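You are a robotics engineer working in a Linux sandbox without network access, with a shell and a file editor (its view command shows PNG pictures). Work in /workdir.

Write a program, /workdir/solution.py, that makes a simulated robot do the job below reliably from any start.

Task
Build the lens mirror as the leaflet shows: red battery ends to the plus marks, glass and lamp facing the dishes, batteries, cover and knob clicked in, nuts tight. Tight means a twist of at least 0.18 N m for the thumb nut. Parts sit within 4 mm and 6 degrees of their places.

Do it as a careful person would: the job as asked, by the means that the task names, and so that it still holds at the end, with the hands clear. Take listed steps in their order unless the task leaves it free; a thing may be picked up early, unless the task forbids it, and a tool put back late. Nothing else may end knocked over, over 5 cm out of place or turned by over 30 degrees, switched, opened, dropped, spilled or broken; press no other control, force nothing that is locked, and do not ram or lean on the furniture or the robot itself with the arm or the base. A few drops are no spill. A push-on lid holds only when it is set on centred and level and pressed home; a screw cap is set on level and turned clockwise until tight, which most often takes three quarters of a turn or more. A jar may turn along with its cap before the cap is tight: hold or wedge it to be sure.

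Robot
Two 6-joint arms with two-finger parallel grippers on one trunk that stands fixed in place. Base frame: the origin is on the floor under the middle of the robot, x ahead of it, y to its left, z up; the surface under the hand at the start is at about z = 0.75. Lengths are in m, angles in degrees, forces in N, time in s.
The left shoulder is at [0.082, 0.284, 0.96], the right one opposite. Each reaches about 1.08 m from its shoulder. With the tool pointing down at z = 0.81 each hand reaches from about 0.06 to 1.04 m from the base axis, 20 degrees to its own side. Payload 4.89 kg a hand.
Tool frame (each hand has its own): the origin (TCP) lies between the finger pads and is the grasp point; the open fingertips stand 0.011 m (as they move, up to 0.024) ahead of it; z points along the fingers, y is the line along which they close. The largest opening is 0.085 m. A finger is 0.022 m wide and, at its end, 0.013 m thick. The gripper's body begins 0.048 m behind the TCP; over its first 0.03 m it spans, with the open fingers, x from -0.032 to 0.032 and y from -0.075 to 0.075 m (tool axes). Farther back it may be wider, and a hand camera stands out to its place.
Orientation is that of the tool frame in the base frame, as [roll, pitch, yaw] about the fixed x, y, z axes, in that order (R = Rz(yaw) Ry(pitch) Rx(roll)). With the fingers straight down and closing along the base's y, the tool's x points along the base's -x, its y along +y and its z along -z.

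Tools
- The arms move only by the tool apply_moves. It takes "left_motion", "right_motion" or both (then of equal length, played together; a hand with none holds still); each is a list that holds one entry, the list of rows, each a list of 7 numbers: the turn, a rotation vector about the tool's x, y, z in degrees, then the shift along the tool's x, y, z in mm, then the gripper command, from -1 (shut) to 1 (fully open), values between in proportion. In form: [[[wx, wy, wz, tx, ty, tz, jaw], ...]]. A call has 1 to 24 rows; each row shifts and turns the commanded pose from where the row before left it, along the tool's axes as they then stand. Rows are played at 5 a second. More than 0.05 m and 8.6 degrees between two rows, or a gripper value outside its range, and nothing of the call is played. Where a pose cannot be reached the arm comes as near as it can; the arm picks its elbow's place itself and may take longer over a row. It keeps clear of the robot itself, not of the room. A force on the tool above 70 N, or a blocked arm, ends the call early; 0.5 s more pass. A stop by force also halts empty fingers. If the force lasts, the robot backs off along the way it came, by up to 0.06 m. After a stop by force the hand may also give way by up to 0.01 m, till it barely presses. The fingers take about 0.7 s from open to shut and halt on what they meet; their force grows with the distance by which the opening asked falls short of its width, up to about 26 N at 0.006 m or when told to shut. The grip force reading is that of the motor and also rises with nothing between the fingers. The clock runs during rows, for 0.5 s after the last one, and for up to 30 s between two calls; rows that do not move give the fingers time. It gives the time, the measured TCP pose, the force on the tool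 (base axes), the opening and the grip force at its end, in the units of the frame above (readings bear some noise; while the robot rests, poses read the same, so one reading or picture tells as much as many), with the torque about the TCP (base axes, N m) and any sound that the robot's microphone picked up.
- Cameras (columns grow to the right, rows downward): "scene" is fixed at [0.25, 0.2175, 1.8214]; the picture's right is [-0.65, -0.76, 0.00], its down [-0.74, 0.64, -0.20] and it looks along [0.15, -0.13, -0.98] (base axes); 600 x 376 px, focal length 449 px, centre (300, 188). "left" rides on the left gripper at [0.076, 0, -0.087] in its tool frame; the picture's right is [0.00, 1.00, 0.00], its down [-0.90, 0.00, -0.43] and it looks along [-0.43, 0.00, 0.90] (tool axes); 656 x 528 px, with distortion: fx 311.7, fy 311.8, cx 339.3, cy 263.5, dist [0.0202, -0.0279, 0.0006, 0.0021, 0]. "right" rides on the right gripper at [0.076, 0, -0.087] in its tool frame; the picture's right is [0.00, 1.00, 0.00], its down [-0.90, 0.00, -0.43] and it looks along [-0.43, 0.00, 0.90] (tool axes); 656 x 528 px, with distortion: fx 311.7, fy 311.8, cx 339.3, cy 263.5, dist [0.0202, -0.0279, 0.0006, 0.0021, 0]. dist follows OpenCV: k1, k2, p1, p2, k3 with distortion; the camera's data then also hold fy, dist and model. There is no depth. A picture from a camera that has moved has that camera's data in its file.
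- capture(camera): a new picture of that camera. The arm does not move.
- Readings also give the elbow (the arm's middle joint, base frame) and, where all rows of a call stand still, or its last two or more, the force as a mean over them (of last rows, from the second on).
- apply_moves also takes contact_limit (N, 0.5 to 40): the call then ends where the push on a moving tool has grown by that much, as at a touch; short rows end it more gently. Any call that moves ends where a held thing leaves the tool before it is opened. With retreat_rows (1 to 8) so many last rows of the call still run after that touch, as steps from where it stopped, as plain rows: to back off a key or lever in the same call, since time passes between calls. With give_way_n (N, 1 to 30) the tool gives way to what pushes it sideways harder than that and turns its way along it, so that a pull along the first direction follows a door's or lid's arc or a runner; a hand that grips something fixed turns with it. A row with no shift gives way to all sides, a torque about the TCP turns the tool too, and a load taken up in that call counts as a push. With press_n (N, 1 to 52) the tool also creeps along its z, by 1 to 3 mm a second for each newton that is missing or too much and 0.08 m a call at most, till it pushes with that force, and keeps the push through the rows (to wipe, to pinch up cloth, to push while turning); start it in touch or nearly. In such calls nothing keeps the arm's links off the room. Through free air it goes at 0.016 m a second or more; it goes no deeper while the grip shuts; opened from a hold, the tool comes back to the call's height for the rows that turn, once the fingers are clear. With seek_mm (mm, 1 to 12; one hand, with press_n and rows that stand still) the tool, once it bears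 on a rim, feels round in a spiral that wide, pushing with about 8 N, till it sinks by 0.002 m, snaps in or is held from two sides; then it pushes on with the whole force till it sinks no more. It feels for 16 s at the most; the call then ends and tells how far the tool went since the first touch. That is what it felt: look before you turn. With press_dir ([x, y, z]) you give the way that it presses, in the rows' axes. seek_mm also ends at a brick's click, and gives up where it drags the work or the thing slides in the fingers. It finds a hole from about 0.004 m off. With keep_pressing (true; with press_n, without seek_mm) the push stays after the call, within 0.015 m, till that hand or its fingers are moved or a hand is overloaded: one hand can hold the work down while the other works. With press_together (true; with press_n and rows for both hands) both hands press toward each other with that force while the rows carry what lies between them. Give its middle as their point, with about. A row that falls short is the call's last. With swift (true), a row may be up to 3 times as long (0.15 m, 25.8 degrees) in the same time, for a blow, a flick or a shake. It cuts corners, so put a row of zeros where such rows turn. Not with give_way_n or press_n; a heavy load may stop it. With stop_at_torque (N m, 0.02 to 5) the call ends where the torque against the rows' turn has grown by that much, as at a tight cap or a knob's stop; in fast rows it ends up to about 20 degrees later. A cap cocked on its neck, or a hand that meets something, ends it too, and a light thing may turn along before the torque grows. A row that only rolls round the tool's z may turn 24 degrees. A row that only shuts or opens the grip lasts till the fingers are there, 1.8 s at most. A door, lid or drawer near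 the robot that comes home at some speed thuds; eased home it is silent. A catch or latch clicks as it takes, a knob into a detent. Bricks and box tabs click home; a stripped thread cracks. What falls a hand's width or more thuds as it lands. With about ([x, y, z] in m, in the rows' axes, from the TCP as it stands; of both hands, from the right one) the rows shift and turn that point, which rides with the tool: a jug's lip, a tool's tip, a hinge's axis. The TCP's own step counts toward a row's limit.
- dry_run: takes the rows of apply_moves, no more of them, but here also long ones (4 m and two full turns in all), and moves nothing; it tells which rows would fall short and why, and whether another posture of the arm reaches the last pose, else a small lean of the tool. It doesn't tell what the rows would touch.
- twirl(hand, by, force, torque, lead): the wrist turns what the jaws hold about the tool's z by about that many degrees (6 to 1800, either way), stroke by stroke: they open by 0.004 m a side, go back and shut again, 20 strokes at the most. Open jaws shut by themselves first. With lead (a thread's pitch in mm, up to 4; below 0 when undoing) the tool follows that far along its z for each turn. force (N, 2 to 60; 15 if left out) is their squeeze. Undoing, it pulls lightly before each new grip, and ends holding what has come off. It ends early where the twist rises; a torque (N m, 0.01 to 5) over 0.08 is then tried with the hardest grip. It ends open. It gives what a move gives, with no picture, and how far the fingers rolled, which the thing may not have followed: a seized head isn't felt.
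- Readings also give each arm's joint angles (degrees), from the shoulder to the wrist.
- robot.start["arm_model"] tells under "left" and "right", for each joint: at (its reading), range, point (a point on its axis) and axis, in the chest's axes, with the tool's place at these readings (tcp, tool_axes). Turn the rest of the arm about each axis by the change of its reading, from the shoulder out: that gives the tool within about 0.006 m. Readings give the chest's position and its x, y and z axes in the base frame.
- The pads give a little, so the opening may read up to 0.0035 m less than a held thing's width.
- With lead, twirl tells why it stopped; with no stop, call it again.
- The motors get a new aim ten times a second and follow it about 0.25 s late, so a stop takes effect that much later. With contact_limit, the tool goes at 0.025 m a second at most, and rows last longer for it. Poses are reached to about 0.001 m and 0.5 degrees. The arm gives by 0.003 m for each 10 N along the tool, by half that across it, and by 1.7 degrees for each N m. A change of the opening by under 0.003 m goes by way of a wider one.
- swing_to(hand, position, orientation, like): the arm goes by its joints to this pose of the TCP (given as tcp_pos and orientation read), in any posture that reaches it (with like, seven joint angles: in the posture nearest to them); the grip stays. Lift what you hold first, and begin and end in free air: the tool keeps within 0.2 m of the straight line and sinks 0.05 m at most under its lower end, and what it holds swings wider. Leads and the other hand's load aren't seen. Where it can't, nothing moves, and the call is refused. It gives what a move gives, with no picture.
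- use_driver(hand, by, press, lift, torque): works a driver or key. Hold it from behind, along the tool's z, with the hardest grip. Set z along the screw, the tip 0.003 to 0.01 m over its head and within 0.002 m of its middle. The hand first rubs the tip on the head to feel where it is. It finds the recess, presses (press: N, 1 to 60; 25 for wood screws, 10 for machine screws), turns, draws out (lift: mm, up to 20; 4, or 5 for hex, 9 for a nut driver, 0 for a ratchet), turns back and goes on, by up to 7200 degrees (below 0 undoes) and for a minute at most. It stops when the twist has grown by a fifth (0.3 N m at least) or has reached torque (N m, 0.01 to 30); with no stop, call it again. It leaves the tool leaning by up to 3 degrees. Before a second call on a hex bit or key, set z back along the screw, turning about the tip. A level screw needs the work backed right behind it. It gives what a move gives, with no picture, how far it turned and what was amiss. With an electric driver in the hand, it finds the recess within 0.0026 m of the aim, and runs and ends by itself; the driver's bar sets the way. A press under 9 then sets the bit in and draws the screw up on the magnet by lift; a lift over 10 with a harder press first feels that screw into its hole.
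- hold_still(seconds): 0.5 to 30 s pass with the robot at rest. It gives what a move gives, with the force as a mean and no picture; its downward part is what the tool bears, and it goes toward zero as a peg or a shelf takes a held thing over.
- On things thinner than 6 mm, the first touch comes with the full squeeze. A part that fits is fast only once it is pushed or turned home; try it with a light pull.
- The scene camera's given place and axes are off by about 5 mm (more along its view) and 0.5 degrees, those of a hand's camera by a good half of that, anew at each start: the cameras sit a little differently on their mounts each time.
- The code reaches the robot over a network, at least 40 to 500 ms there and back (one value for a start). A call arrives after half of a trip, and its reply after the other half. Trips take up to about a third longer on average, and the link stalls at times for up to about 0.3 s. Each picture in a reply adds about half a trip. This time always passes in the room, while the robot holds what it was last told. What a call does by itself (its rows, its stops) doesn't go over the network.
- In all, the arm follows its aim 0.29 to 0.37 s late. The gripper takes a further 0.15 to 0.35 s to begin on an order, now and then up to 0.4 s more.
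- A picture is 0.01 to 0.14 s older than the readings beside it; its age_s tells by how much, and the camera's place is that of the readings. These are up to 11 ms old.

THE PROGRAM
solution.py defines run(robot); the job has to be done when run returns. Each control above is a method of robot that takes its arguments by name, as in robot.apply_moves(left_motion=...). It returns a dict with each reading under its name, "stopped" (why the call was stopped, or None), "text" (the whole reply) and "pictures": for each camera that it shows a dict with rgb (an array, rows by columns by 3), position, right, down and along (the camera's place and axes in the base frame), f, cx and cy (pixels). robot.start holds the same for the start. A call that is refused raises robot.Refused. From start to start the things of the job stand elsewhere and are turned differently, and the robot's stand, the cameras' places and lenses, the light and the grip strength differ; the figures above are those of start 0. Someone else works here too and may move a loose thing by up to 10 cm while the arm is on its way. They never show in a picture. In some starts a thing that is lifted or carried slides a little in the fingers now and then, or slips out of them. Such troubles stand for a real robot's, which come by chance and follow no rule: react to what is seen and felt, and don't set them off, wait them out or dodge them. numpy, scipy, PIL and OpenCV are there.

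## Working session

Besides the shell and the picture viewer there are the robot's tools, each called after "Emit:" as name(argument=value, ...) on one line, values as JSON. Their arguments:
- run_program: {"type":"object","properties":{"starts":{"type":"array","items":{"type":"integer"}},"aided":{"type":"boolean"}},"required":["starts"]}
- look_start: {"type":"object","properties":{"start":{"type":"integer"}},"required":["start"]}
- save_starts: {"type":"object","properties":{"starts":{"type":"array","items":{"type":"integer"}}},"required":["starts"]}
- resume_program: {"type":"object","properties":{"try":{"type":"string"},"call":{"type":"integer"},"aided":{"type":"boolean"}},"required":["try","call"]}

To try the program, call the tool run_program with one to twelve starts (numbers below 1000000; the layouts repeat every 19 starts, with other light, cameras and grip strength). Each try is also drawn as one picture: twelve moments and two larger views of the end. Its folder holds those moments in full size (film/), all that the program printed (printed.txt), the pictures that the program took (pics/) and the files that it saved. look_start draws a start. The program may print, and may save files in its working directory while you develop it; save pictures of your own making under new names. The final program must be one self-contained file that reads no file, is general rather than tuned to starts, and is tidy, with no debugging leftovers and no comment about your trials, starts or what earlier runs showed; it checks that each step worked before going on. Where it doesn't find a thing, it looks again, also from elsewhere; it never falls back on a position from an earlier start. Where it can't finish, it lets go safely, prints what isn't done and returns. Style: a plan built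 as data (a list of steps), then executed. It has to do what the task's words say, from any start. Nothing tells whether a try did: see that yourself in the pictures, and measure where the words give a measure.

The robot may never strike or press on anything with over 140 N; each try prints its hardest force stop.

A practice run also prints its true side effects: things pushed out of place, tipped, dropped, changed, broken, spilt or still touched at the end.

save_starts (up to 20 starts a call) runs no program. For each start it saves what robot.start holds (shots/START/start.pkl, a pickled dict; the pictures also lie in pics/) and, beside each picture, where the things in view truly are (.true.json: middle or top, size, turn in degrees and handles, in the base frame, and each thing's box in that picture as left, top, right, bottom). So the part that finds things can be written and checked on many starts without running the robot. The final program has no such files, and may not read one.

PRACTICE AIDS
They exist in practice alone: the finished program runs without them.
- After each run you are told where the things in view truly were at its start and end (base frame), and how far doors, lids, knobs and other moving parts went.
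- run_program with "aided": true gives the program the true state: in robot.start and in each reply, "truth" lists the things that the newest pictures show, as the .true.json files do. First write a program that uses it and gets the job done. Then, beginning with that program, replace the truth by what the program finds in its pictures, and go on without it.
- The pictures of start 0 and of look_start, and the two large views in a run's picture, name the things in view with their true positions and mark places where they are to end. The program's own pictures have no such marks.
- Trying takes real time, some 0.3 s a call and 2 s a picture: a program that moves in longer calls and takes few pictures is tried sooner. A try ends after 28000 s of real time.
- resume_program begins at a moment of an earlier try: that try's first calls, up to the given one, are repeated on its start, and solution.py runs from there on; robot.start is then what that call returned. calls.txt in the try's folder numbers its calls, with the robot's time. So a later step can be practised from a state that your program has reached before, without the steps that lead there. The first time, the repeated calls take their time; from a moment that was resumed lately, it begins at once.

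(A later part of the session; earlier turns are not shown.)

```bash
cd /workdir; cat src/c_vision.py src/d_search.py
```

```text
# ---------------------------------------------------------------------------------------------------------------
# Pictures, and fitting a part's model to the edges in them
# ---------------------------------------------------------------------------------------------------------------

# What each tone makes of a colour's shares of red, green and blue, and of its brightness.
TONES = {'warm': (1, 0, -1, 0), 'red': (1, -1, 0, 0), 'teal': (-1, 1, 0, 0), 'green': (-0.5, 1, -0.5, 0),
         'blue': (-0.5, -0.5, 1, 0), 'grey': (-2, 0, 2, -0.4), 'dark': (0, 0, 0, -1.5), 'light': (0, 0, 0, 1.5)}


def camera_pose(picture):
    return with_axes(picture['position'], [picture['right'], picture['down'], picture['along']])


class View:
    """A picture of a hand camera that sits at `mount` on the tool, taken with the fingers a gap apart."""

    def __init__(self, picture, mount, gap):
        self.given, self.mount, self.gap = camera_pose(picture), mount, gap
        self.focal = np.array([picture['f'], picture.get('fy', picture['f'])], float)
        self.centre = np.array([picture['cx'], picture['cy']], float)
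        self.distortion = np.array(picture.get('dist', np.zeros(5)), float)
        self.pixels = np.ascontiguousarray(picture['rgb'], np.uint8)
        sample = self.pixels[::4, ::4].reshape(-1, 3).astype(float)
        brightness = sample.sum(1)
        self.white = np.median(sample[brightness >= np.percentile(brightness, 55)], 0).astype(np.float32) + 1
        self.place(np.eye(4), np.eye(4))

    def place(self, frame, error):
        """Applies a calibration: `frame` takes the arm's base to the foot, `error` corrects the camera's mount."""
        self.pose = frame @ self.given @ error
        self.eye = self.pose[:3, 3]
        self.tool = frame @ self.given @ inverse(self.mount)
        self.fingers = [solid.moved(self.tool) for solid in finger_solids(self.gap)]
        return self

    def plane(self, points):
        """The points on the undistorted picture plane."""
        local = (points - self.eye) @ self.pose[:3, :3]
        return local[..., :2] / np.maximum(local[..., 2:], 1e-3)

    def project(self, points):
        x, y = np.moveaxis(np.clip(self.plane(points), -1.3, 1.3), -1, 0)
        k1, k2, p1, p2, k3 = self.distortion
        square = x * x + y * y
        gain = 1 + square * (k1 + square * (k2 + square * k3))
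        bent = np.stack([x * gain + 2 * p1 * x * y + p2 * (square + 2 * x * x),
                         y * gain + p1 * (square + 2 * y * y) + 2 * p2 * x * y], -1)
        return bent * self.focal + self.centre

    def rays(self, pixels):
        matrix = np.array([[self.focal[0], 0, self.centre[0]], [0, self.focal[1], self.centre[1]], [0, 0, 1]])
        flat = cv2.undistortPoints(np.asarray(pixels, float).reshape(-1, 1, 2), matrix, self.distortion)[:, 0]
        return unit(np.c_[flat, np.ones(len(flat))] @ self.pose[:3, :3].T)

    def frames(self, points):
        """Which points lie well inside the picture, away from the corners where the lens model is poor."""
        pixels = self.project(points)
        inside = ((pixels > 5) & (pixels < np.array(self.pixels.shape[1::-1]) - 6)).all(-1)
        return inside & (np.linalg.norm(self.plane(points), axis=-1) < 0.95)

    def sees(self, points, blockers, margin=1.5 * MM):
        seen = self.frames(points)
        if seen.any():
            low, high = np.minimum(points.min(0), self.eye) - margin, np.maximum(points.max(0), self.eye) + margin
            for solid in itertools.chain(self.fingers, blockers):
                if (solid.low < high).all() and (solid.high > low).all():
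                    ends = points + unit(self.eye - points) * 4 * margin
                    seen &= ~solid.hides(self.eye, ends, margin)
        return seen

    def mask(self, blockers):
        """1 for the pixels that neither the fingers nor the blockers cover."""
        mask = np.ones(self.pixels.shape[:2], np.uint8)
        for solid in itertools.chain(self.fingers, blockers):
            cv2.fillConvexPoly(mask, cv2.convexHull(np.round(self.project(solid.corners)).astype(np.int32)), 0)
        return cv2.erode(mask, np.ones((3, 3), np.uint8))

    def colours(self, pixels):
        """Colours at sub-pixel places (rows by columns by 2), as shares of the picture's bright background."""
        x0, y0 = np.maximum(np.floor(pixels.min((0, 1))).astype(int) - 3, 0)
        x1, y1 = np.ceil(pixels.max((0, 1))).astype(int) + 4
        patch = self.pixels[y0:y1, x0:x1].astype(np.float32) / self.white
        grid = (pixels - (x0, y0)).astype(np.float32)
        return np.maximum(cv2.remap(patch, grid, None, cv2.INTER_CUBIC, borderMode=cv2.BORDER_REPLICATE), 0.0)

    @staticmethod
    def tone(colours, name):
        """How strongly colours have a tone: about 0 on the table and 1 on a part of that tone."""
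        red, green, blue = np.moveaxis(colours, -1, 0)
        total = red + green + blue + 0.15
        on_red, on_green, on_blue, on_light = TONES[name]
        return (on_red * red + on_green * green + on_blue * blue) * 3 / total + on_light * np.log(total / 3)


def model_lines(kind, pose, view):
    """The closed lines of a part in a view, in the part's frame: (points, tone, the solid that they outline)."""
    for solid, tone in kind.body:
        if tone:
            flat = view.plane(carry(pose, solid.corners)).astype(np.float32)
            yield solid.corners[cv2.convexHull(flat, returnPoints=False).ravel()], tone, solid
    for points, tone in kind.marks:
        yield points, tone, None


def line_samples(points, pose, view):
    """Points along a closed line, evenly spread in the view, with the line's outward normals there."""
    closed = np.r_[points, points[:1]]
    pixels = view.project(carry(pose, closed))
    length = np.r_[0, np.cumsum(np.linalg.norm(np.diff(pixels, axis=0), axis=1))]
    stops = np.linspace(0, length[-1], int(np.clip(length[-1] / 2.5, 8, 140)), endpoint=False) + 0.4
    samples, ahead = (np.stack([np.interp(stops + lead, length, column) for column in closed.T], 1) for lead in (0, 0.2))
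    tangent = unit(view.project(carry(pose, ahead)) - view.project(carry(pose, samples)))
    winding = np.sign((pixels[:-1, 0] * pixels[1:, 1] - pixels[1:, 0] * pixels[:-1, 1]).sum())
    return samples, winding * np.c_[tangent[:, 1], -tangent[:, 0]]


def edge_offsets(view, pixels, normals, tone, reach):
    """How far along each normal the picture's edge lies, within a reach in pixels; NaN where there is none."""
    steps = np.arange(-reach - 2.5, reach + 2.6, 0.5)
    colours = view.colours(pixels[:, None] + steps[:, None] * normals[:, None])
    if tone == 'any':
        strength = 1.5 * np.linalg.norm(ndimage.gaussian_filter1d(np.log(colours + 0.1), 1.5, 1, order=1), axis=-1)
    else:
        strength = -ndimage.gaussian_filter1d(View.tone(colours, tone), 1.5, 1, order=1)
    peaks = (strength[:, 5:-5] >= strength[:, 4:-6]) & (strength[:, 5:-5] >= strength[:, 6:-4])
    merit = np.sqrt(np.maximum(strength[:, 5:-5], 0)) * peaks * np.exp(-0.5 * (steps[5:-5] / (1.2 * reach)) ** 2)
    best, rows = merit.argmax(1) + 5, np.arange(len(pixels))
    found = (merit.max(1) > 0) & (strength[rows, best] > 0.022)
    window = colours[rows[:, None], best[:, None] + np.arange(-4, 5)]
    step = window[:, -1] - window[:, 0]
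    slope = np.maximum((np.diff(window, axis=1) * step[:, None]).sum(-1), 0) ** 2 + 1e-12
    fine = (slope * np.arange(-3.5, 4)).sum(1) / slope.sum(1) * 0.5
    return np.where(found, steps[best] + fine, np.nan)


def match_edges(kind, pose, view, blockers, reach):
    """The visible points of a part's lines (in its frame), their normals and the edges' pixels (NaN if none)."""
    eye = carry(inverse(pose), view.eye)
    matches = [(np.zeros((0, 3)), np.zeros((0, 2)), np.zeros((0, 2)))]
    if not view.frames(kind.corners(pose)).any():
        return matches[0]
    for points, tone, outlined in model_lines(kind, pose, view):
        samples, normals = line_samples(points, pose, view)
        seen = view.sees(carry(pose, samples), blockers)
        for solid, _ in kind.body:
            if solid is not outlined:
                seen &= ~solid.hides(eye, samples + unit(eye - samples) * 0.5 * MM, -0.05 * MM)
        if seen.any():
            samples, normals = samples[seen], normals[seen]
            pixels = view.project(carry(pose, samples))
            matches.append((samples, normals, pixels + edge_offsets(view, pixels, normals, tone, reach)[:, None] * normals))
    return tuple(np.vstack(column) for column in zip(*matches))


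@dataclass
class Fit:
    """A fitted pose, with the number of model points in view and of those that lie on an edge, for each view."""
    pose: np.ndarray
    seen: np.ndarray
    matched: np.ndarray

    @property
    def share(self):
        return self.matched.sum() / max(self.seen.sum(), 25)

    @property
    def score(self):
        return 2 * self.matched.sum() - self.seen.sum()


def likeliest(fits, margin):
    """The first of some fits, unless another is better by a margin (a share of the points in view)."""
    best = max(fits, key=lambda found: found.score)
    return best if best.score > fits[0].score + margin * fits[0].seen.sum() else fits[0]


def fit(kind, pose, views, blockers, doubt, reaches=(6, 3, 2, 1.5), pivot=None):
    """Moves a pose until the part's lines lie on the views' edges.

    doubt: how far the pose may be off along (mm) and about (degrees) the axes of the pivot, else of the part.
    """
    scale = np.r_[np.array(doubt[:3]) * MM, np.radians(doubt[3:])] + 1e-9
    pivot = pose if pivot is None else pivot
    local = inverse(pivot) @ pose

    def changed(change):
        return pivot @ at(change[:3], turned(change[3:])) @ local

    def misses(change, matches):
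        moved = changed(change)
        return np.concatenate([((view.project(carry(moved, samples)) - edges) * normals).sum(1)
                               for view, (samples, normals, edges) in zip(views, matches)])

    change = np.zeros(6)
    for reach in reaches:
        matches = [match_edges(kind, changed(change), view, blockers, reach) for view in views]
        base = misses(change, matches)
        found = np.isfinite(base)
        slopes = np.stack([misses(change + nudge, matches) - base for nudge in 1e-5 * np.eye(6)], 1)[found] / 1e-5 * scale
        step = np.zeros(6)
        for softness in np.geomspace(reach, max(0.5, reach / 4), 5):
            weights = 0.5 / (1 + ((base[found] + slopes @ step) / softness) ** 2) ** 2
            step = np.linalg.solve((slopes.T * weights) @ slopes + np.eye(6), -(slopes.T * weights) @ base[found] - change / scale)
        change = change + step * scale
    counts = np.array([len(samples) for samples, _, _ in matches])
    close = np.split(np.abs(misses(change, matches)) < 0.9, np.cumsum(counts)[:-1])
    pose = kind.upright(changed(change)) if pivot is pose else changed(change)
    return Fit(pose, counts, np.array([part.sum() for part in close]))


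def calibrate(frame, views, blockers):
    """Fits an arm's frame and the error of its camera's mount to the foot in that camera's views."""
    doubt = np.r_[0.02, 0.02, 0.02, 0.2, [4 * MM] * 3, [0.01] * 3]

    def unpack(values):
        return at(values[:3], turned(values[3] * UP)) @ frame, at(values[4:7], turned(values[7:]))

    def misses(values, matches):
        moved, error = unpack(values)
        rows = []
        for view, (samples, normals, edges) in zip(views, matches):
            back = view.pose @ inverse(moved @ view.given @ error)
            rows.append(((view.project(carry(back, samples)) - edges) * normals).sum(1))
        return np.r_[np.nan_to_num(np.concatenate(rows)), 0.5 * values / doubt]

    values = np.zeros(len(doubt))
    for reach in (14, 9, 5, 3, 2, 1.5):
        matches = [match_edges(FOOT, np.eye(4), view.place(*unpack(values)), blockers, reach) for view in views]
        values = least_squares(misses, values, args=(matches,), loss='cauchy', f_scale=max(0.35, reach / 5),
                               x_scale=doubt, max_nfev=12).x
    return unpack(values)


# ---------------------------------------------------------------------------------------------------------------
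# Searching the pictures
# ---------------------------------------------------------------------------------------------------------------

CELL = 2 * MM
GRID = np.stack(np.meshgrid(np.arange(-0.22, 0.34, CELL), np.arange(-0.54, 0.56, CELL), indexing='ij'), -1)
GOOD_SHARE = 0.5


def overhead(views, blockers, height):
    """The views merged into one picture of the grid from above, at the given heights; gaps are filled from beside."""
    points = np.dstack([GRID, np.broadcast_to(height, GRID.shape[:2])])
    total, weights = np.zeros(points.shape), np.zeros(points.shape[:2])
    for view in views:
        pixels = view.project(points).astype(np.float32)
        seen = view.frames(points) * cv2.remap(view.mask(blockers), pixels, None, cv2.INTER_NEAREST)
        weight = seen * (view.eye[2] - height) ** 4 / ((points - view.eye) ** 2).sum(-1) ** 3
        total += weight[..., None] * cv2.remap(view.pixels, pixels, None, cv2.INTER_LINEAR) / view.white
        weights += weight
    nearest = ndimage.distance_transform_edt(weights == 0, return_distances=False, return_indices=True)
    return (total / (weights[..., None] + 1e-12))[tuple(nearest)].astype(np.float32)


def likely_places(tones, shape, yaws, count):
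    """The places where a shape (a picture in grid cells, about its middle) stands out on all its four sides."""
    middle = (len(shape) - 1) / 2
    rim = shape - cv2.erode(shape, np.ones((9, 9)))
    around = cv2.dilate(shape, np.ones((9, 9))) - cv2.dilate(shape, np.ones((3, 3)))
    rows, columns = (np.indices(shape.shape) - middle) / np.ptp(np.argwhere(shape), axis=0)[:, None, None]
    sides = rows > abs(columns), -rows > abs(columns), columns > abs(rows), -columns > abs(rows)
    kernels = [(rim * side / (rim * side).sum() - around * side / (around * side).sum()) for side in sides]
    responses = []
    for yaw in yaws:
        spin = cv2.getRotationMatrix2D((middle, middle), yaw, 1)
        contrasts = [cv2.filter2D(tones, -1, cv2.warpAffine(kernel, spin, shape.shape)) for kernel in kernels]
        responses.append(np.mean(np.tanh(np.array(contrasts) / 0.3) + 0.2 * np.tanh(contrasts), 0))
    best, turns = np.max(responses, 0), np.argmax(responses, 0)
    peaks = np.argwhere((best == ndimage.maximum_filter(best, 11)) & (best > 0.3))
    return [shift(*GRID[row, column]) @ turn('z', yaws[turns[row, column]])
            for row, column in sorted(peaks, key=lambda peak: -best[tuple(peak)])[:count]]


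def footprint(corners):
    """The outline of some corners, seen from above, as a picture in grid cells."""
    half = int(np.linalg.norm(corners[:, :2], axis=1).max() / CELL) + 7
    shape = np.zeros((2 * half + 1, 2 * half + 1), np.float32)
    return cv2.fillConvexPoly(shape, cv2.convexHull(np.round(corners[:, 1::-1] / CELL + half).astype(np.int32)), 1.0)


def find_foot(views):
    """The pose of the foot in the view that shows it best, from its blue and its green ring; None if none does."""
    ring = footprint(loop(circle(23), 0))
    ring -= cv2.erode(ring, np.ones((5, 5)))
    fits = []
    for view in views:
        picture = overhead([view], [], 0.0)
        blues, greens = (likely_places(3 * View.tone(picture, tone), ring, [0], 24) for tone in ('blue', 'teal'))
        for blue, green in itertools.product(blues, greens):
            if abs(distance(blue, green) - 96 * MM) < 10 * MM:
                across = (blue - green)[:3, 3]
                rings = at((blue + green)[:3, 3] / 2, turned(np.arctan2(-across[0], across[1]) * UP))
                fits.append(fit(FOOT, rings @ place(42, 0, 0), [view], [], (10, 10, 3, 0, 0, 5), (6, 4, 3, 2)))
    best = max(fits, key=lambda found: found.score, default=None)
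    return best.pose if best and best.share > 0.7 and best.matched.sum() > 100 else None


def best_views(kind, pose, views, blockers, count=5):
    """The views that show most of a part, and show it largest."""
    points = carry(pose, kind.skin[::max(1, len(kind.skin) // 30)])
    merits = [view.sees(points, blockers).mean() / np.linalg.norm(view.eye - points.mean(0)) for view in views]
    return [views[index] for index in np.argsort(merits)[::-1][:count] if merits[index] > 0.3 * max(merits)]


def tone_at(point, tone, views, blockers):
    """The mean tone of a point in the views that see it."""
    tones = [View.tone(view.colours(view.project(point[None, None])), tone)[0, 0]
             for view in views if view.sees(point[None], blockers, 0.0)[0]]
    return float(np.mean(tones)) if tones else 0.0


def fit_either_way(kind, guesses, views, blockers, doubt):
    """Fits a part that is roughly at one of some poses, or turned round there."""
    views = best_views(kind, guesses[0], views, blockers)
    if not views:
        return None
    rough = max((fit(kind, guess, views, blockers, doubt, (8, 5, 4, 3)) for guess in guesses), key=lambda found: found.share)
    if rough.share < 0.4 * GOOD_SHARE:
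        return None
    fits = [fit(kind, kind.upright(rough.pose @ way), views, blockers, doubt, (4, 2.5, 1.5))
            for way in ((np.eye(4), HALF_TURN) if len(kind.twins) == 1 else (np.eye(4),))]

    def merit(found):
        points = [carry(found.pose, np.array(point) * MM) for point in kind.tell[1:]]
        return found.share + max((tone_at(point, kind.tell[0], views, blockers) for point in points), default=0)

    return max(fits, key=merit)


def ways_to_lie(kind, spot):
    """The poses in which a part may lie at a spot: level, or tipped over the edge of the board or the foot."""
    points = carry(spot, kind.skin)
    heights = ground(points)
    tips = [np.eye(4)]
    if np.ptp(heights):
        downhill = unit(((heights.mean() - heights) @ (points - points.mean(0))) * (1, 1, 0))
        slope = np.arctan2(np.ptp(heights), np.ptp(points @ downhill))
        tips += [turned(np.cross(UP, downhill) * min(slope * gain, 0.7)) for gain in (1.3, 2.5)]
    poses = [at(spot[:3, 3], tip @ spot) for tip in tips]
    return [raised(pose, np.percentile(heights - carry(pose, kind.skin)[:, 2], 97)) for pose in poses]


def rests(kind, pose, solids):
    """Whether a part at this pose lies on the ground or on one of some solids, and not in the air or in the table."""
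    points = carry(pose, kind.skin)
    heights = points[:, 2] - ground(points)
    touches = heights.min() < 5 * MM or len(clearances(points, np.zeros(len(points)), solids, 3 * MM))
    return touches and np.percentile(heights, 20) > -6 * MM


def likely_spots(kind, views, blockers, count):
    """The places on the ground where something has the shape and the tone of a kind of part."""
    solid, tone = kind.body[0]
    height = (solid.low[2] + solid.high[2]) / 2 - kind.corners()[:, 2].min()
    picture = overhead(views, blockers, ground(GRID) + height)
    yaws = [0] if kind.twins is SPINS else range(0, 180, 6)
    return likely_places(View.tone(picture, tone), footprint(solid.corners), yaws, count)


def find_parts(kind, views, blockers, count, places):
    """The fits of up to `count` parts of a kind: in some places (racks and seats), or wherever they lie."""
    guesses = [([pose], (4, 4, 3, 3, 3, 3)) for pose in places]
    if not kind.racks:
        spots = likely_spots(kind, views, blockers, count + 8)
        guesses += [(ways_to_lie(kind, spot), (5, 5, 4, 15, 15, 8)) for spot in spots]
    fits = []
    for index, (poses, doubt) in enumerate(guesses):
        others = blockers + FOOT_SOLIDS + [solid for found in fits for solid in kind.solids(found.pose)]
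        found = fit_either_way(kind, poses, views, others, doubt)
        if (found and found.share > GOOD_SHARE and np.count_nonzero(found.matched > 10) > 1
                and all(distance(found.pose, other.pose) > 10 * MM for other in fits)
                and (index < len(places) or rests(kind, found.pose, others))):
            fits.append(found)
    return sorted(fits, key=lambda found: -found.score)[:count]


def print_points(views):
    """Points in space of the fine print and other details that two of the views have in common."""
    features = []
    for view in views:
        marks, looks = cv2.SIFT_create(1200).detectAndCompute(cv2.cvtColor(view.pixels, cv2.COLOR_RGB2GRAY), view.mask([]))
        if len(marks) > 10:
            features.append((view.eye, view.rays([mark.pt for mark in marks]), looks))
    points = [np.zeros((0, 3))]
    for (eye, rays, looks), (other_eye, other_rays, other_looks) in itertools.combinations(features, 2):
        pairs = [(best.queryIdx, best.trainIdx) for best, second in cv2.BFMatcher().knnMatch(looks, other_looks, 2)
                 if best.distance < 0.85 * second.distance]
        first, second = np.array(pairs, int).reshape(-1, 2).T
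        normals = np.cross(rays[first], other_rays[second])
        sines = np.linalg.norm(normals, axis=1) + 1e-9
        lengths = (np.cross(other_eye - eye, other_rays[second]) * normals).sum(1) / sines ** 2
        meet = (np.abs(normals @ (other_eye - eye)) / sines < 2 * MM) & (sines > 0.15) & (lengths > 0.05)
        points.append((eye + lengths[:, None] * rays[first])[meet])
    return np.vstack(points)


def find_leaflet(views):
    """The leaflet that stands behind the board, leaning back, as a solid; None if it is not to be made out."""
    points = print_points(views)
    points = points[(points[:, 0] > 0.15) & (points[:, 2] > TABLE_TOP + 15 * MM) & (points[:, 2] < 0.28)]
    points = np.unique(np.round(points / (2 * MM)), axis=0) * 2 * MM
    frames = [turn('z', yaw) @ turn('y', lean) for yaw in range(-40, 41) for lean in range(18, 35, 2)]
    depths = np.array([frame[:3, 0] for frame in frames]) @ points.T
    bins = np.arange(0, 0.8, 2 * MM)
    votes = ndimage.uniform_filter1d(np.array([np.histogram(row, bins)[0] for row in depths], float), 3) * 3
    if votes.max() < 15:
        return None
    best, depth = np.unravel_index(votes.argmax(), votes.shape)
    frame = frames[best] @ shift(bins[depth] + MM)
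    local = carry(inverse(frame), points) / MM
    left, right = np.percentile(local[np.abs(local[:, 0]) < 4, 1], [2, 98])
    unseen = max(420 - (right - left), 30)
    low, high = ((z - frame[2, 3]) / frame[2, 2] / MM for z in (TABLE_TOP, 0.245))
    return box(-4, 15, left - unseen, right + unseen, low, high, frame)
```

```bash
cd /workdir; cat src/e_arm.py src/f_bench.py
```

```text
# ---------------------------------------------------------------------------------------------------------------
# The arms
# ---------------------------------------------------------------------------------------------------------------

MOST_ROWS = 24


class Trouble(Exception):
    """Something did not go as it should; the step has to be begun anew."""


class Missing(Trouble):
    """A part is nowhere to be found."""


class OutOfReach(Trouble):
    """An arm could not follow its rows."""


def eased(start, goal, spin=None, bend=0.0):
    """The rows' poses for a move through free air (see sweep) that eases in and out."""
    spin = heading(goal @ inverse(start)) if spin is None else spin
    way = np.hypot(distance(start, goal), 4 * np.linalg.norm(bend))
    length = max(way / (45 * MM), (abs(spin) + apart(turn('z', spin) @ start, goal)) / 8)
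    count = int(np.ceil(length - 0.002)) + (2 if length > 0.25 else 0)
    paces = np.minimum(np.minimum(np.arange(count) + 1, count - np.arange(count)), 3)
    return sweep(start, goal, np.cumsum(paces) / paces.sum(), spin, bend)


class Links:
    """An arm's chain of joints, from the robot's own model of it. Poses are in the base frame."""

    def __init__(self, start, side):
        model = start['arm_model'][side]
        self.live = np.ptp(model['range'], axis=1) > 0
        self.rest, self.limits, self.points, self.axes = (np.array(model[key], float)[self.live]
                                                          for key in ('at', 'range', 'point', 'axis'))
        self.limits += (5, -5)
        self.chest = with_axes(start['chest position'], start['chest axes'])
        self.tool = with_axes(model['tcp'], model['tool_axes'])

    def chain(self, joints):
        """The tool's pose, and each joint's point and axis."""
        pose, points, axes = self.chest, [], []
        for point, axis, angle in zip(self.points, self.axes, np.radians(joints - self.rest)):
            points.append(carry(pose, point))
            axes.append(pose[:3, :3] @ axis)
            spin = turned(axis * angle)
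            pose = pose @ at(point - spin[:3, :3] @ point, spin)
        return pose @ self.tool, np.array(points), np.array(axes)

    def solve(self, goal, joints, wraps=True):
        """The joint angles for a pose, near the given ones; None where it is out of reach.

        wraps: whether the last joint may get there the other way round.
        """
        for _ in range(16):
            tool, points, axes = self.chain(joints)
            error = np.r_[(goal - tool)[:3, 3], turn_vector(goal @ inverse(tool))]
            if np.abs(error).max() < 2 * MM:
                if wraps:
                    joints = np.r_[joints[:-1], (joints[-1] + 180) % 360 - 180]
                return joints if ((joints > self.limits[:, 0]) & (joints < self.limits[:, 1])).all() else None
            slopes = np.c_[np.cross(axes, tool[:3, 3] - points), axes]
            step = np.degrees(np.linalg.solve(slopes @ slopes.T + 1e-4 * np.eye(6), slopes @ error))
            joints = joints + step / max(1.0, np.abs(step[:-1]).max() / 25)
        return None

    def forearm(self, joints):
        """Points along the forearm and the wrist."""
        tool, points, _ = self.chain(joints)
        line = np.vstack([points[2:5], carry(tool, np.array([0, 0, -0.24]))])
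        return np.vstack([np.linspace(a, b, 5) for a, b in zip(line, line[1:])])


class Arm:
    """An arm with its hand and camera. Its poses are in the foot's frame, as far as that is known."""

    def __init__(self, robot, side):
        self.robot, self.side = robot, side
        self.outward = 1 if side == 'left' else -1
        self.links = Links(robot.start, side)
        self.frame, self.camera_error = np.eye(4), np.eye(4)
        self.offset, self.shots = np.zeros(3), []
        self.sounds = ''
        self.read(robot.start)
        self.opening = WIDEST
        self.mount = inverse(self.pose) @ camera_pose(robot.start['pictures'][side])

    @property
    def pose(self):
        return self.frame @ self.reading

    @property
    def home(self):
        """Where the hand waits, out of the other one's way."""
        return self.frame @ shift(0.42, 0.56 * self.outward, 1.1) @ POINTING_DOWN

    def read(self, reply):
        angles = Rotation.from_euler('xyz', reply[f'{self.side}_orientation'], degrees=True)
        self.reading = at(reply[f'{self.side}_tcp_pos'] + self.offset, turned(angles.as_rotvec()))
        self.joints = np.array(reply[f'{self.side}_joint angles'], float)[self.links.live]
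        self.gap, self.torque = reply[f'{self.side}_finger_gap'], np.array(reply[f'{self.side}_ft_torque'])
        self.sounds += ''.join(line for line in reply['text'].splitlines() if line.startswith('heard'))
        return reply

    def joints_for(self, pose, joints=None):
        """The joint angles for a pose: on the way from the given ones, or else by any way."""
        return self.links.solve(inverse(self.frame) @ pose, self.joints if joints is None else joints, joints is None)

    def ask(self, control, **arguments):
        try:
            return getattr(self.robot, control)(**arguments)
        except self.robot.Refused as refusal:
            raise Trouble(f'{control} was refused: {refusal}') from refusal

    def capture(self):
        view = View(self.ask('capture', camera=self.side)['pictures'][self.side], self.mount, self.gap)
        self.shots.append((self.reading, view.tool))
        return view.place(self.frame, self.camera_error)

    def align(self):
        """Makes the pose readings agree with the camera's places, by an offset of the readings and one of the mount."""
        slopes = np.vstack([np.c_[reading[:3, :3], np.eye(3)] for reading, _ in self.shots] + [0.1 * np.eye(6)])
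        misses = np.concatenate([(tool - reading)[:3, 3] for reading, tool in self.shots] + [np.zeros(6)])
        on_tool, self.offset = np.linalg.lstsq(slopes, misses, rcond=None)[0].reshape(2, 3)
        self.mount, self.reading = shift(*on_tool) @ self.mount, shift(*self.offset) @ self.reading

    def motion(self, start, poses):
        """The argument that takes the tool from a start through some poses, a row for each."""
        jaw = float(np.clip(2 * self.opening / WIDEST - 1, -1, 1))
        changes = [inverse(a) @ b for a, b in zip([start] + poses, poses)]
        rows = [[*np.degrees(turn_vector(change)).tolist(), *(change[:3, 3] / MM).tolist(), jaw] for change in changes]
        return {f'{self.side}_motion': [rows]}

    def can_follow(self, poses):
        """Asks the robot whether the tool could go through some poses."""
        picks = np.unique(np.linspace(0, len(poses) - 1, MOST_ROWS).round().astype(int))
        reply = self.ask('dry_run', **self.motion(self.pose, [poses[pick] for pick in picks]))
        return 'fall short' not in reply['text']

    def play(self, poses, **options):
        """Takes the tool through some poses. Returns why it was stopped or fell short, or None."""
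        start = self.pose
        for first in range(0, len(poses), MOST_ROWS):
            batch = poses[first:first + MOST_ROWS]
            reply = self.read(self.ask('apply_moves', **self.motion(start, batch), **options))
            if 'out of reach' in reply['text']:
                raise OutOfReach(f'the {self.side} hand did not reach its aim')
            if reply['stopped']:
                return reply['stopped']
            start = batch[-1]
        return None

    def glide(self, poses, rest=0):
        """Goes through free air, and then rests for some rows."""
        stopped = self.play(poses + (poses[-1:] or [self.pose]) * rest)
        if stopped:
            raise Trouble(f'the {self.side} hand was stopped on its way ({stopped})')

    def go_to(self, goal, rest=0):
        self.glide(eased(self.pose, goal), rest)

    def settle(self, goal):
        """Goes to a goal close by, and corrects until it stands there well."""
        self.go_to(goal, rest=2)
        for _ in range(3):
            if distance(self.pose, goal) < 0.4 * MM and apart(self.pose, goal) < 0.3:
                break
            self.glide(sweep(self.pose, goal, [0.65]), rest=2)

    def feel(self, goal, force, pace):
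        """Goes straight towards a goal, by `pace` a row, until it touches something. Returns whether it did."""
        count = int(np.ceil(distance(self.pose, goal) / pace)) + 1
        return bool(self.play(sweep(self.pose, goal, np.arange(1, count + 1) / count), contact_limit=force))

    def lower(self, depth, force, pace):
        return self.feel(raised(self.pose, -depth), force, pace)

    def press(self, force, **options):
        """Pushes straight down with a force."""
        self.play([self.pose] * 6, press_n=force, press_dir=(-self.pose[2, :3]).tolist(), **options)

    def rise(self, height):
        """Goes straight up. Returns whether something held it back."""
        return self.feel(raised(self.pose, height), 12, 5 * MM)

    def twirl(self, degrees, pitch, torque):
        """Turns a nut clockwise, stroke by stroke. Returns how far the fingers rolled, and why they stopped."""
        reply = self.read(self.ask('twirl', hand=self.side, by=degrees, lead=pitch / MM, torque=torque))
        self.opening = self.gap
        return reply['fingers rolled'], reply['stopped']

    def wring(self, degrees, torque):
        """Turns the hand clockwise, a little at a time, until it feels a twist. Returns the greatest twist it felt."""
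        readings, most = [0.0, 0.0], 0.0
        for _ in range(degrees // 3):
            self.glide([self.pose @ turn('z', 3)], rest=2)
            readings.append(self.torque[2])
            most = max(most, np.mean(readings[-3:]))
            if most >= torque:
                break
        return most

    def set_opening(self, opening):
        if opening != self.opening:
            self.opening = opening
            self.play([self.pose])


# ---------------------------------------------------------------------------------------------------------------
# What stands where, and where the hands have room
# ---------------------------------------------------------------------------------------------------------------

COMFORT = 12 * MM
APPROACH = 45 * MM


@dataclass(eq=False)
class Part:
    kind: Kind
    pose: np.ndarray
    built: bool = False

    def solids(self):
        return self.kind.solids(self.pose)

    def middle(self):
        corners = self.kind.corners(self.pose)
        return (corners.min(0) + corners.max(0)) / 2


@dataclass
class Grasp:
    """How an arm takes a part: `hold` is the tool's pose in the part's frame, `opening` that on the way down."""
    arm: Arm
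    part: Part
    grip: Grip
    hold: np.ndarray
    opening: float

    @property
    def let_go(self):
        """The opening that frees the part."""
        return (self.grip.width + 5) * MM

    def firm(self):
        """Whether the shut fingers stand as far apart as they do on the part."""
        return -3.5 * MM < self.arm.gap - self.grip.width * MM < 2.5 * MM


def cheapest_first(options):
    """Sorts pairs of (costs, option) by the sum of the costs, working these out only as far as it has to.

    An option with an infinite cost is left out.
    """
    heap = [(0.0, index, iter(costs), option) for index, (costs, option) in enumerate(options)]
    while heap:
        total, index, costs, option = heapq.heappop(heap)
        cost = next(costs, None)
        if cost is None:
            yield option
        elif np.isfinite(cost):
            heapq.heappush(heap, (total + cost, index, costs, option))


class Bench:
    """The parts and whatever else is in the way, in the foot's frame.

    astray: for each kind of which a part has been lost from sight, that part as it was last.
    seats: for the kind that is being built in, the seats that are still empty.
    failures: the hands and poses with which a part could not be taken.
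    """

    def __init__(self):
        self.parts, self.leaflet, self.failures = [], [], []
        self.astray, self.seats = {}, {}

    def loose(self, kind):
        return [part for part in self.parts if counts_as(part.kind) is kind and not part.built]

    def lose(self, part):
        self.parts.remove(part)
        self.astray[counts_as(part.kind)] = part

    def places(self, kind, but=None):
        """The empty racks of a kind; if such a part is astray, also where it stood and the empty seats near there."""
        places, lost = list(kind.racks), self.astray.get(kind)
        if lost:
            places += [seat for seat in self.seats.get(kind, ()) if np.linalg.norm((seat - lost.pose)[:2, 3]) < 60 * MM]
            places += [lost.pose] if lost.kind.racks else []
        taken = [part.pose for part in self.parts if part.kind is kind and part is not but]
        return [pose for pose in places if all(distance(pose, other) > 10 * MM for other in taken)]

    def blockers(self, but=None):
        """What may hide a part from a camera, the foot aside."""
        others = [solid for part in self.parts if part is not but for solid in part.solids()]
        return BOARD_FITTINGS + self.leaflet + others

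    def obstacles(self, but=None):
        """All that a hand has to keep clear of, with the places where a part that is astray may stand.

        Beside the parts stand other people's things, which it stays above.
        """
        maybe = [solid for kind in self.astray for pose in self.places(kind) for solid in kind.solids(pose)]
        sides = []
        for side in (1, -1):
            edge = max([445] + [side * part.middle()[1] / MM + 70 for part in self.parts])
            sides += [box(-250, 400, side * (edge - 25), side * 900, -40, -22),
                      box(-250, 400, side * edge, side * 900, -40, 100)]
        return self.blockers(but) + FOOT_SOLIDS + [TABLE, BOARD, KNOB_SHAFT] + maybe + sides

    @staticmethod
    def gaps(arm, tool, joints, opening, obstacles, load=np.zeros((0, 3))):
        """How near the hand, its load (points in the tool frame) and the forearm come to the obstacles."""
        points, radii = hand_balls(round(opening, 3))
        forearm = carry(arm.frame, arm.links.forearm(joints))
        points, radii = carry(tool, np.r_[points, load]), np.r_[radii, np.zeros(len(load))]
        return np.r_[clearances(points, radii, obstacles, COMFORT),
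                     clearances(forearm, np.full(len(forearm), LINK_RADIUS), obstacles, COMFORT)]

    def burden(self, arm, tool, opening, obstacles):
        """How cramped, far out or far round a pose is for an arm; infinite if it is out of reach or touches something."""
        joints = arm.joints_for(tool)
        gaps = self.gaps(arm, tool, joints, opening, obstacles) if joints is not None else np.zeros(1)
        if (gaps < 1 * MM).any():
            return np.inf
        failures = sum(side == arm.side and distance(tool, failed) < 0.06 and apart(tool, failed) < 25
                       for side, failed in self.failures)
        stretch = max((60 - joints[2]) / 25, (joints[2] - 145) / 15, 0) ** 2
        return (4 * (1 - gaps / COMFORT) ** 3).sum() + stretch + abs(joints[-1] - arm.joints[-1]) / 400 + 3 * failures

    def grasps(self, arms, parts, seats=()):
        """The ways to take one of some parts, the best first: such that it can be set into one of the seats, if any."""
        obstacles = {part: self.obstacles(part) for part in parts}
        known = {}

        def burden(grasp, tool, opening):
            key = grasp.arm, grasp.part, opening, (np.round(tool, 4) + 0.0).tobytes()
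            if key not in known:
                known[key] = self.burden(grasp.arm, tool, opening, obstacles[grasp.part])
            return known[key]

        def costs(grasp, awkwardness):
            yield awkwardness + max(-5 * grasp.arm.outward * grasp.part.middle()[1], 0.0)
            for height, weight in ((0.0, 1.0), (APPROACH / 2, 0.1), (APPROACH, 0.1)):
                yield weight * burden(grasp, grasp.part.pose @ raised(grasp.hold, height), grasp.opening)
            if seats:
                yield min(burden(grasp, seat @ grasp.hold, grasp.let_go) for seat in seats)

        options = [(Grasp(arm, part, grip, hold, (grip.width + spare) * MM), awkwardness + narrowness)
                   for part in parts for grip, hold, awkwardness in holds(part.kind) if grip.builds or not seats
                   for arm in arms for spare, narrowness in ((12, 0.0), (6, 1.0))]
        return cheapest_first((costs(*option), option[0]) for option in options)

    def good_seats(self, grasp, seats, release=0.0):
        """Those of some seats over which the fingers can let go of the held part, the best first."""
        obstacles = self.obstacles(grasp.part)
        return cheapest_first(([self.burden(grasp.arm, raised(seat, release) @ grasp.hold, grasp.let_go, obstacles)], seat)
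                              for seat in seats)

    def free_spots(self, part, stance=np.eye(4)):
        """The poses in which a part can be set down: in its empty racks, or in a stance where the board is roomiest."""
        kind = part.kind
        spins = SPINS[::3] if kind.twins is SPINS else (np.eye(4), HALF_TURN)
        if kind.racks:
            return [rack @ spin for rack in self.places(kind, but=part) for spin in spins]
        others = self.blockers(part) + FOOT_SOLIDS
        spots = [raised(place(x, y, 0, yaw), BOARD_TOP - kind.corners(stance)[:, 2].min())
                 for x in range(-80, 101, 20) for y in range(-280, 281, 20) for yaw in (0, 90)]
        spots = [spot for spot in spots
                 if (ground(kind.corners(spot @ stance)) == BOARD_TOP).all() and distance(spot, part.pose) > 30 * MM]

        def room(spot):
            """How far the part would be from others, and the hand over it from tall ones."""
            points = np.r_[carry(spot @ stance, kind.skin[::3]), carry(spot, np.array([[0, 0, 0.09]]))]
            gaps = clearances(points, np.r_[np.zeros(len(points) - 1), 0.06], others, 0.03)
            return gaps.min(initial=0.03) - 0.04 * distance(spot, part.pose) - 0.05 * abs(spot[0, 3])

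        return [spot @ spin @ stance for spot in sorted(spots, key=room, reverse=True)[:30:3] for spin in spins]

    def routes(self, arm, goal, grasp=None):
        """The clear ways to a goal (up, across and down) as the poses of their rows, the lowest first.

        A held part is carried round tall things where it can be, so that it would not fall far.
        """
        start = arm.pose
        obstacles = self.obstacles(grasp and grasp.part)
        load = carry(inverse(grasp.hold), grasp.part.kind.skin) if grasp else np.zeros((0, 3))
        gap = grasp.grip.width * MM if grasp else arm.opening

        def passes(tools, joints, margin):
            """The joint angles at the last of some poses; None if one of them is out of reach or cramped."""
            for tool in tools:
                joints = arm.joints_for(tool, joints)
                if joints is None or (self.gaps(arm, tool, joints, gap, obstacles, load) < margin).any():
                    return None
            return joints

        lowest = np.r_[load, [[0, 0, tip_reach(gap)]]]
        hanging = max(-carry(at(0.0, tool), lowest)[:, 2].min() for tool in (start, goal))
        floor = max(min(start[2, 3], goal[2, 3]), hanging + (12 if grasp else 35) * MM)
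        turning = heading(goal @ inverse(start))
        tilt = apart(turn('z', turning) @ start, goal)
        aside = np.cross(UP, unit((goal - start)[:3, 3] * (1, 1, 0)))
        bends = [width * MM * aside for width in ((0, 50, -50, 100, -100, 150, -150) if grasp else (0,))]
        for height in floor + np.arange(0, 0.36, 0.02):
            first, last = (raised(tool, max(height - tool[2, 3], 0.0)) for tool in (start, goal))
            for spin, bend in itertools.product((turning, turning - np.copysign(360, turning)), bends):
                count = int(max((distance(first, last) + np.linalg.norm(bend)) / (15 * MM), (abs(spin) + tilt) / 8)) + 2
                joints = passes(sweep(first, last, np.linspace(0, 1, count), spin, bend), arm.joints, 9 * MM)
                down = sweep(last, goal, np.linspace(0, 1, int(distance(last, goal) / (20 * MM)) + 1, endpoint=False))
                if joints is not None and passes(down, joints, 0.0) is not None:
                    yield eased(start, first) + eased(first, last, spin, bend) + eased(last, goal)
                    break

    def viewpoints(self, arm, points, others, avoid):
        """The poses from which an arm's camera sees some points past others, from a side not yet used; the best first."""
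        obstacles = self.obstacles()
        middle = (points.min(0) + points.max(0)) / 2
        near = 0.17 + 0.7 * np.linalg.norm(np.ptp(points, axis=0))

        def costs(camera, awkwardness):
            yield awkwardness + 5 * sum(max(0.0, 1 - angle_between(camera[:3, 2], view.pose[:3, 2]) / 35) for view in avoid)
            yield 5 * np.any([solid.hides(camera[:3, 3], points) for solid in others + [TABLE]], 0).mean()
            yield 5 * self.burden(arm, raised(camera @ inverse(arm.mount), -10 * MM), WIDEST, obstacles)

        options = []
        for yaw, pitch, extra in itertools.product(range(0, 360, 30), (0, 20), (0.0, 0.06, 0.12)):
            camera = turn('z', yaw) @ turn('y', pitch) @ POINTING_DOWN @ arm.mount
            camera = at(middle - (near + extra) * camera[:3, 2], camera)
            options.append((costs(camera, 8 * extra + pitch / 60), camera @ inverse(arm.mount)))
        return cheapest_first(options)
```

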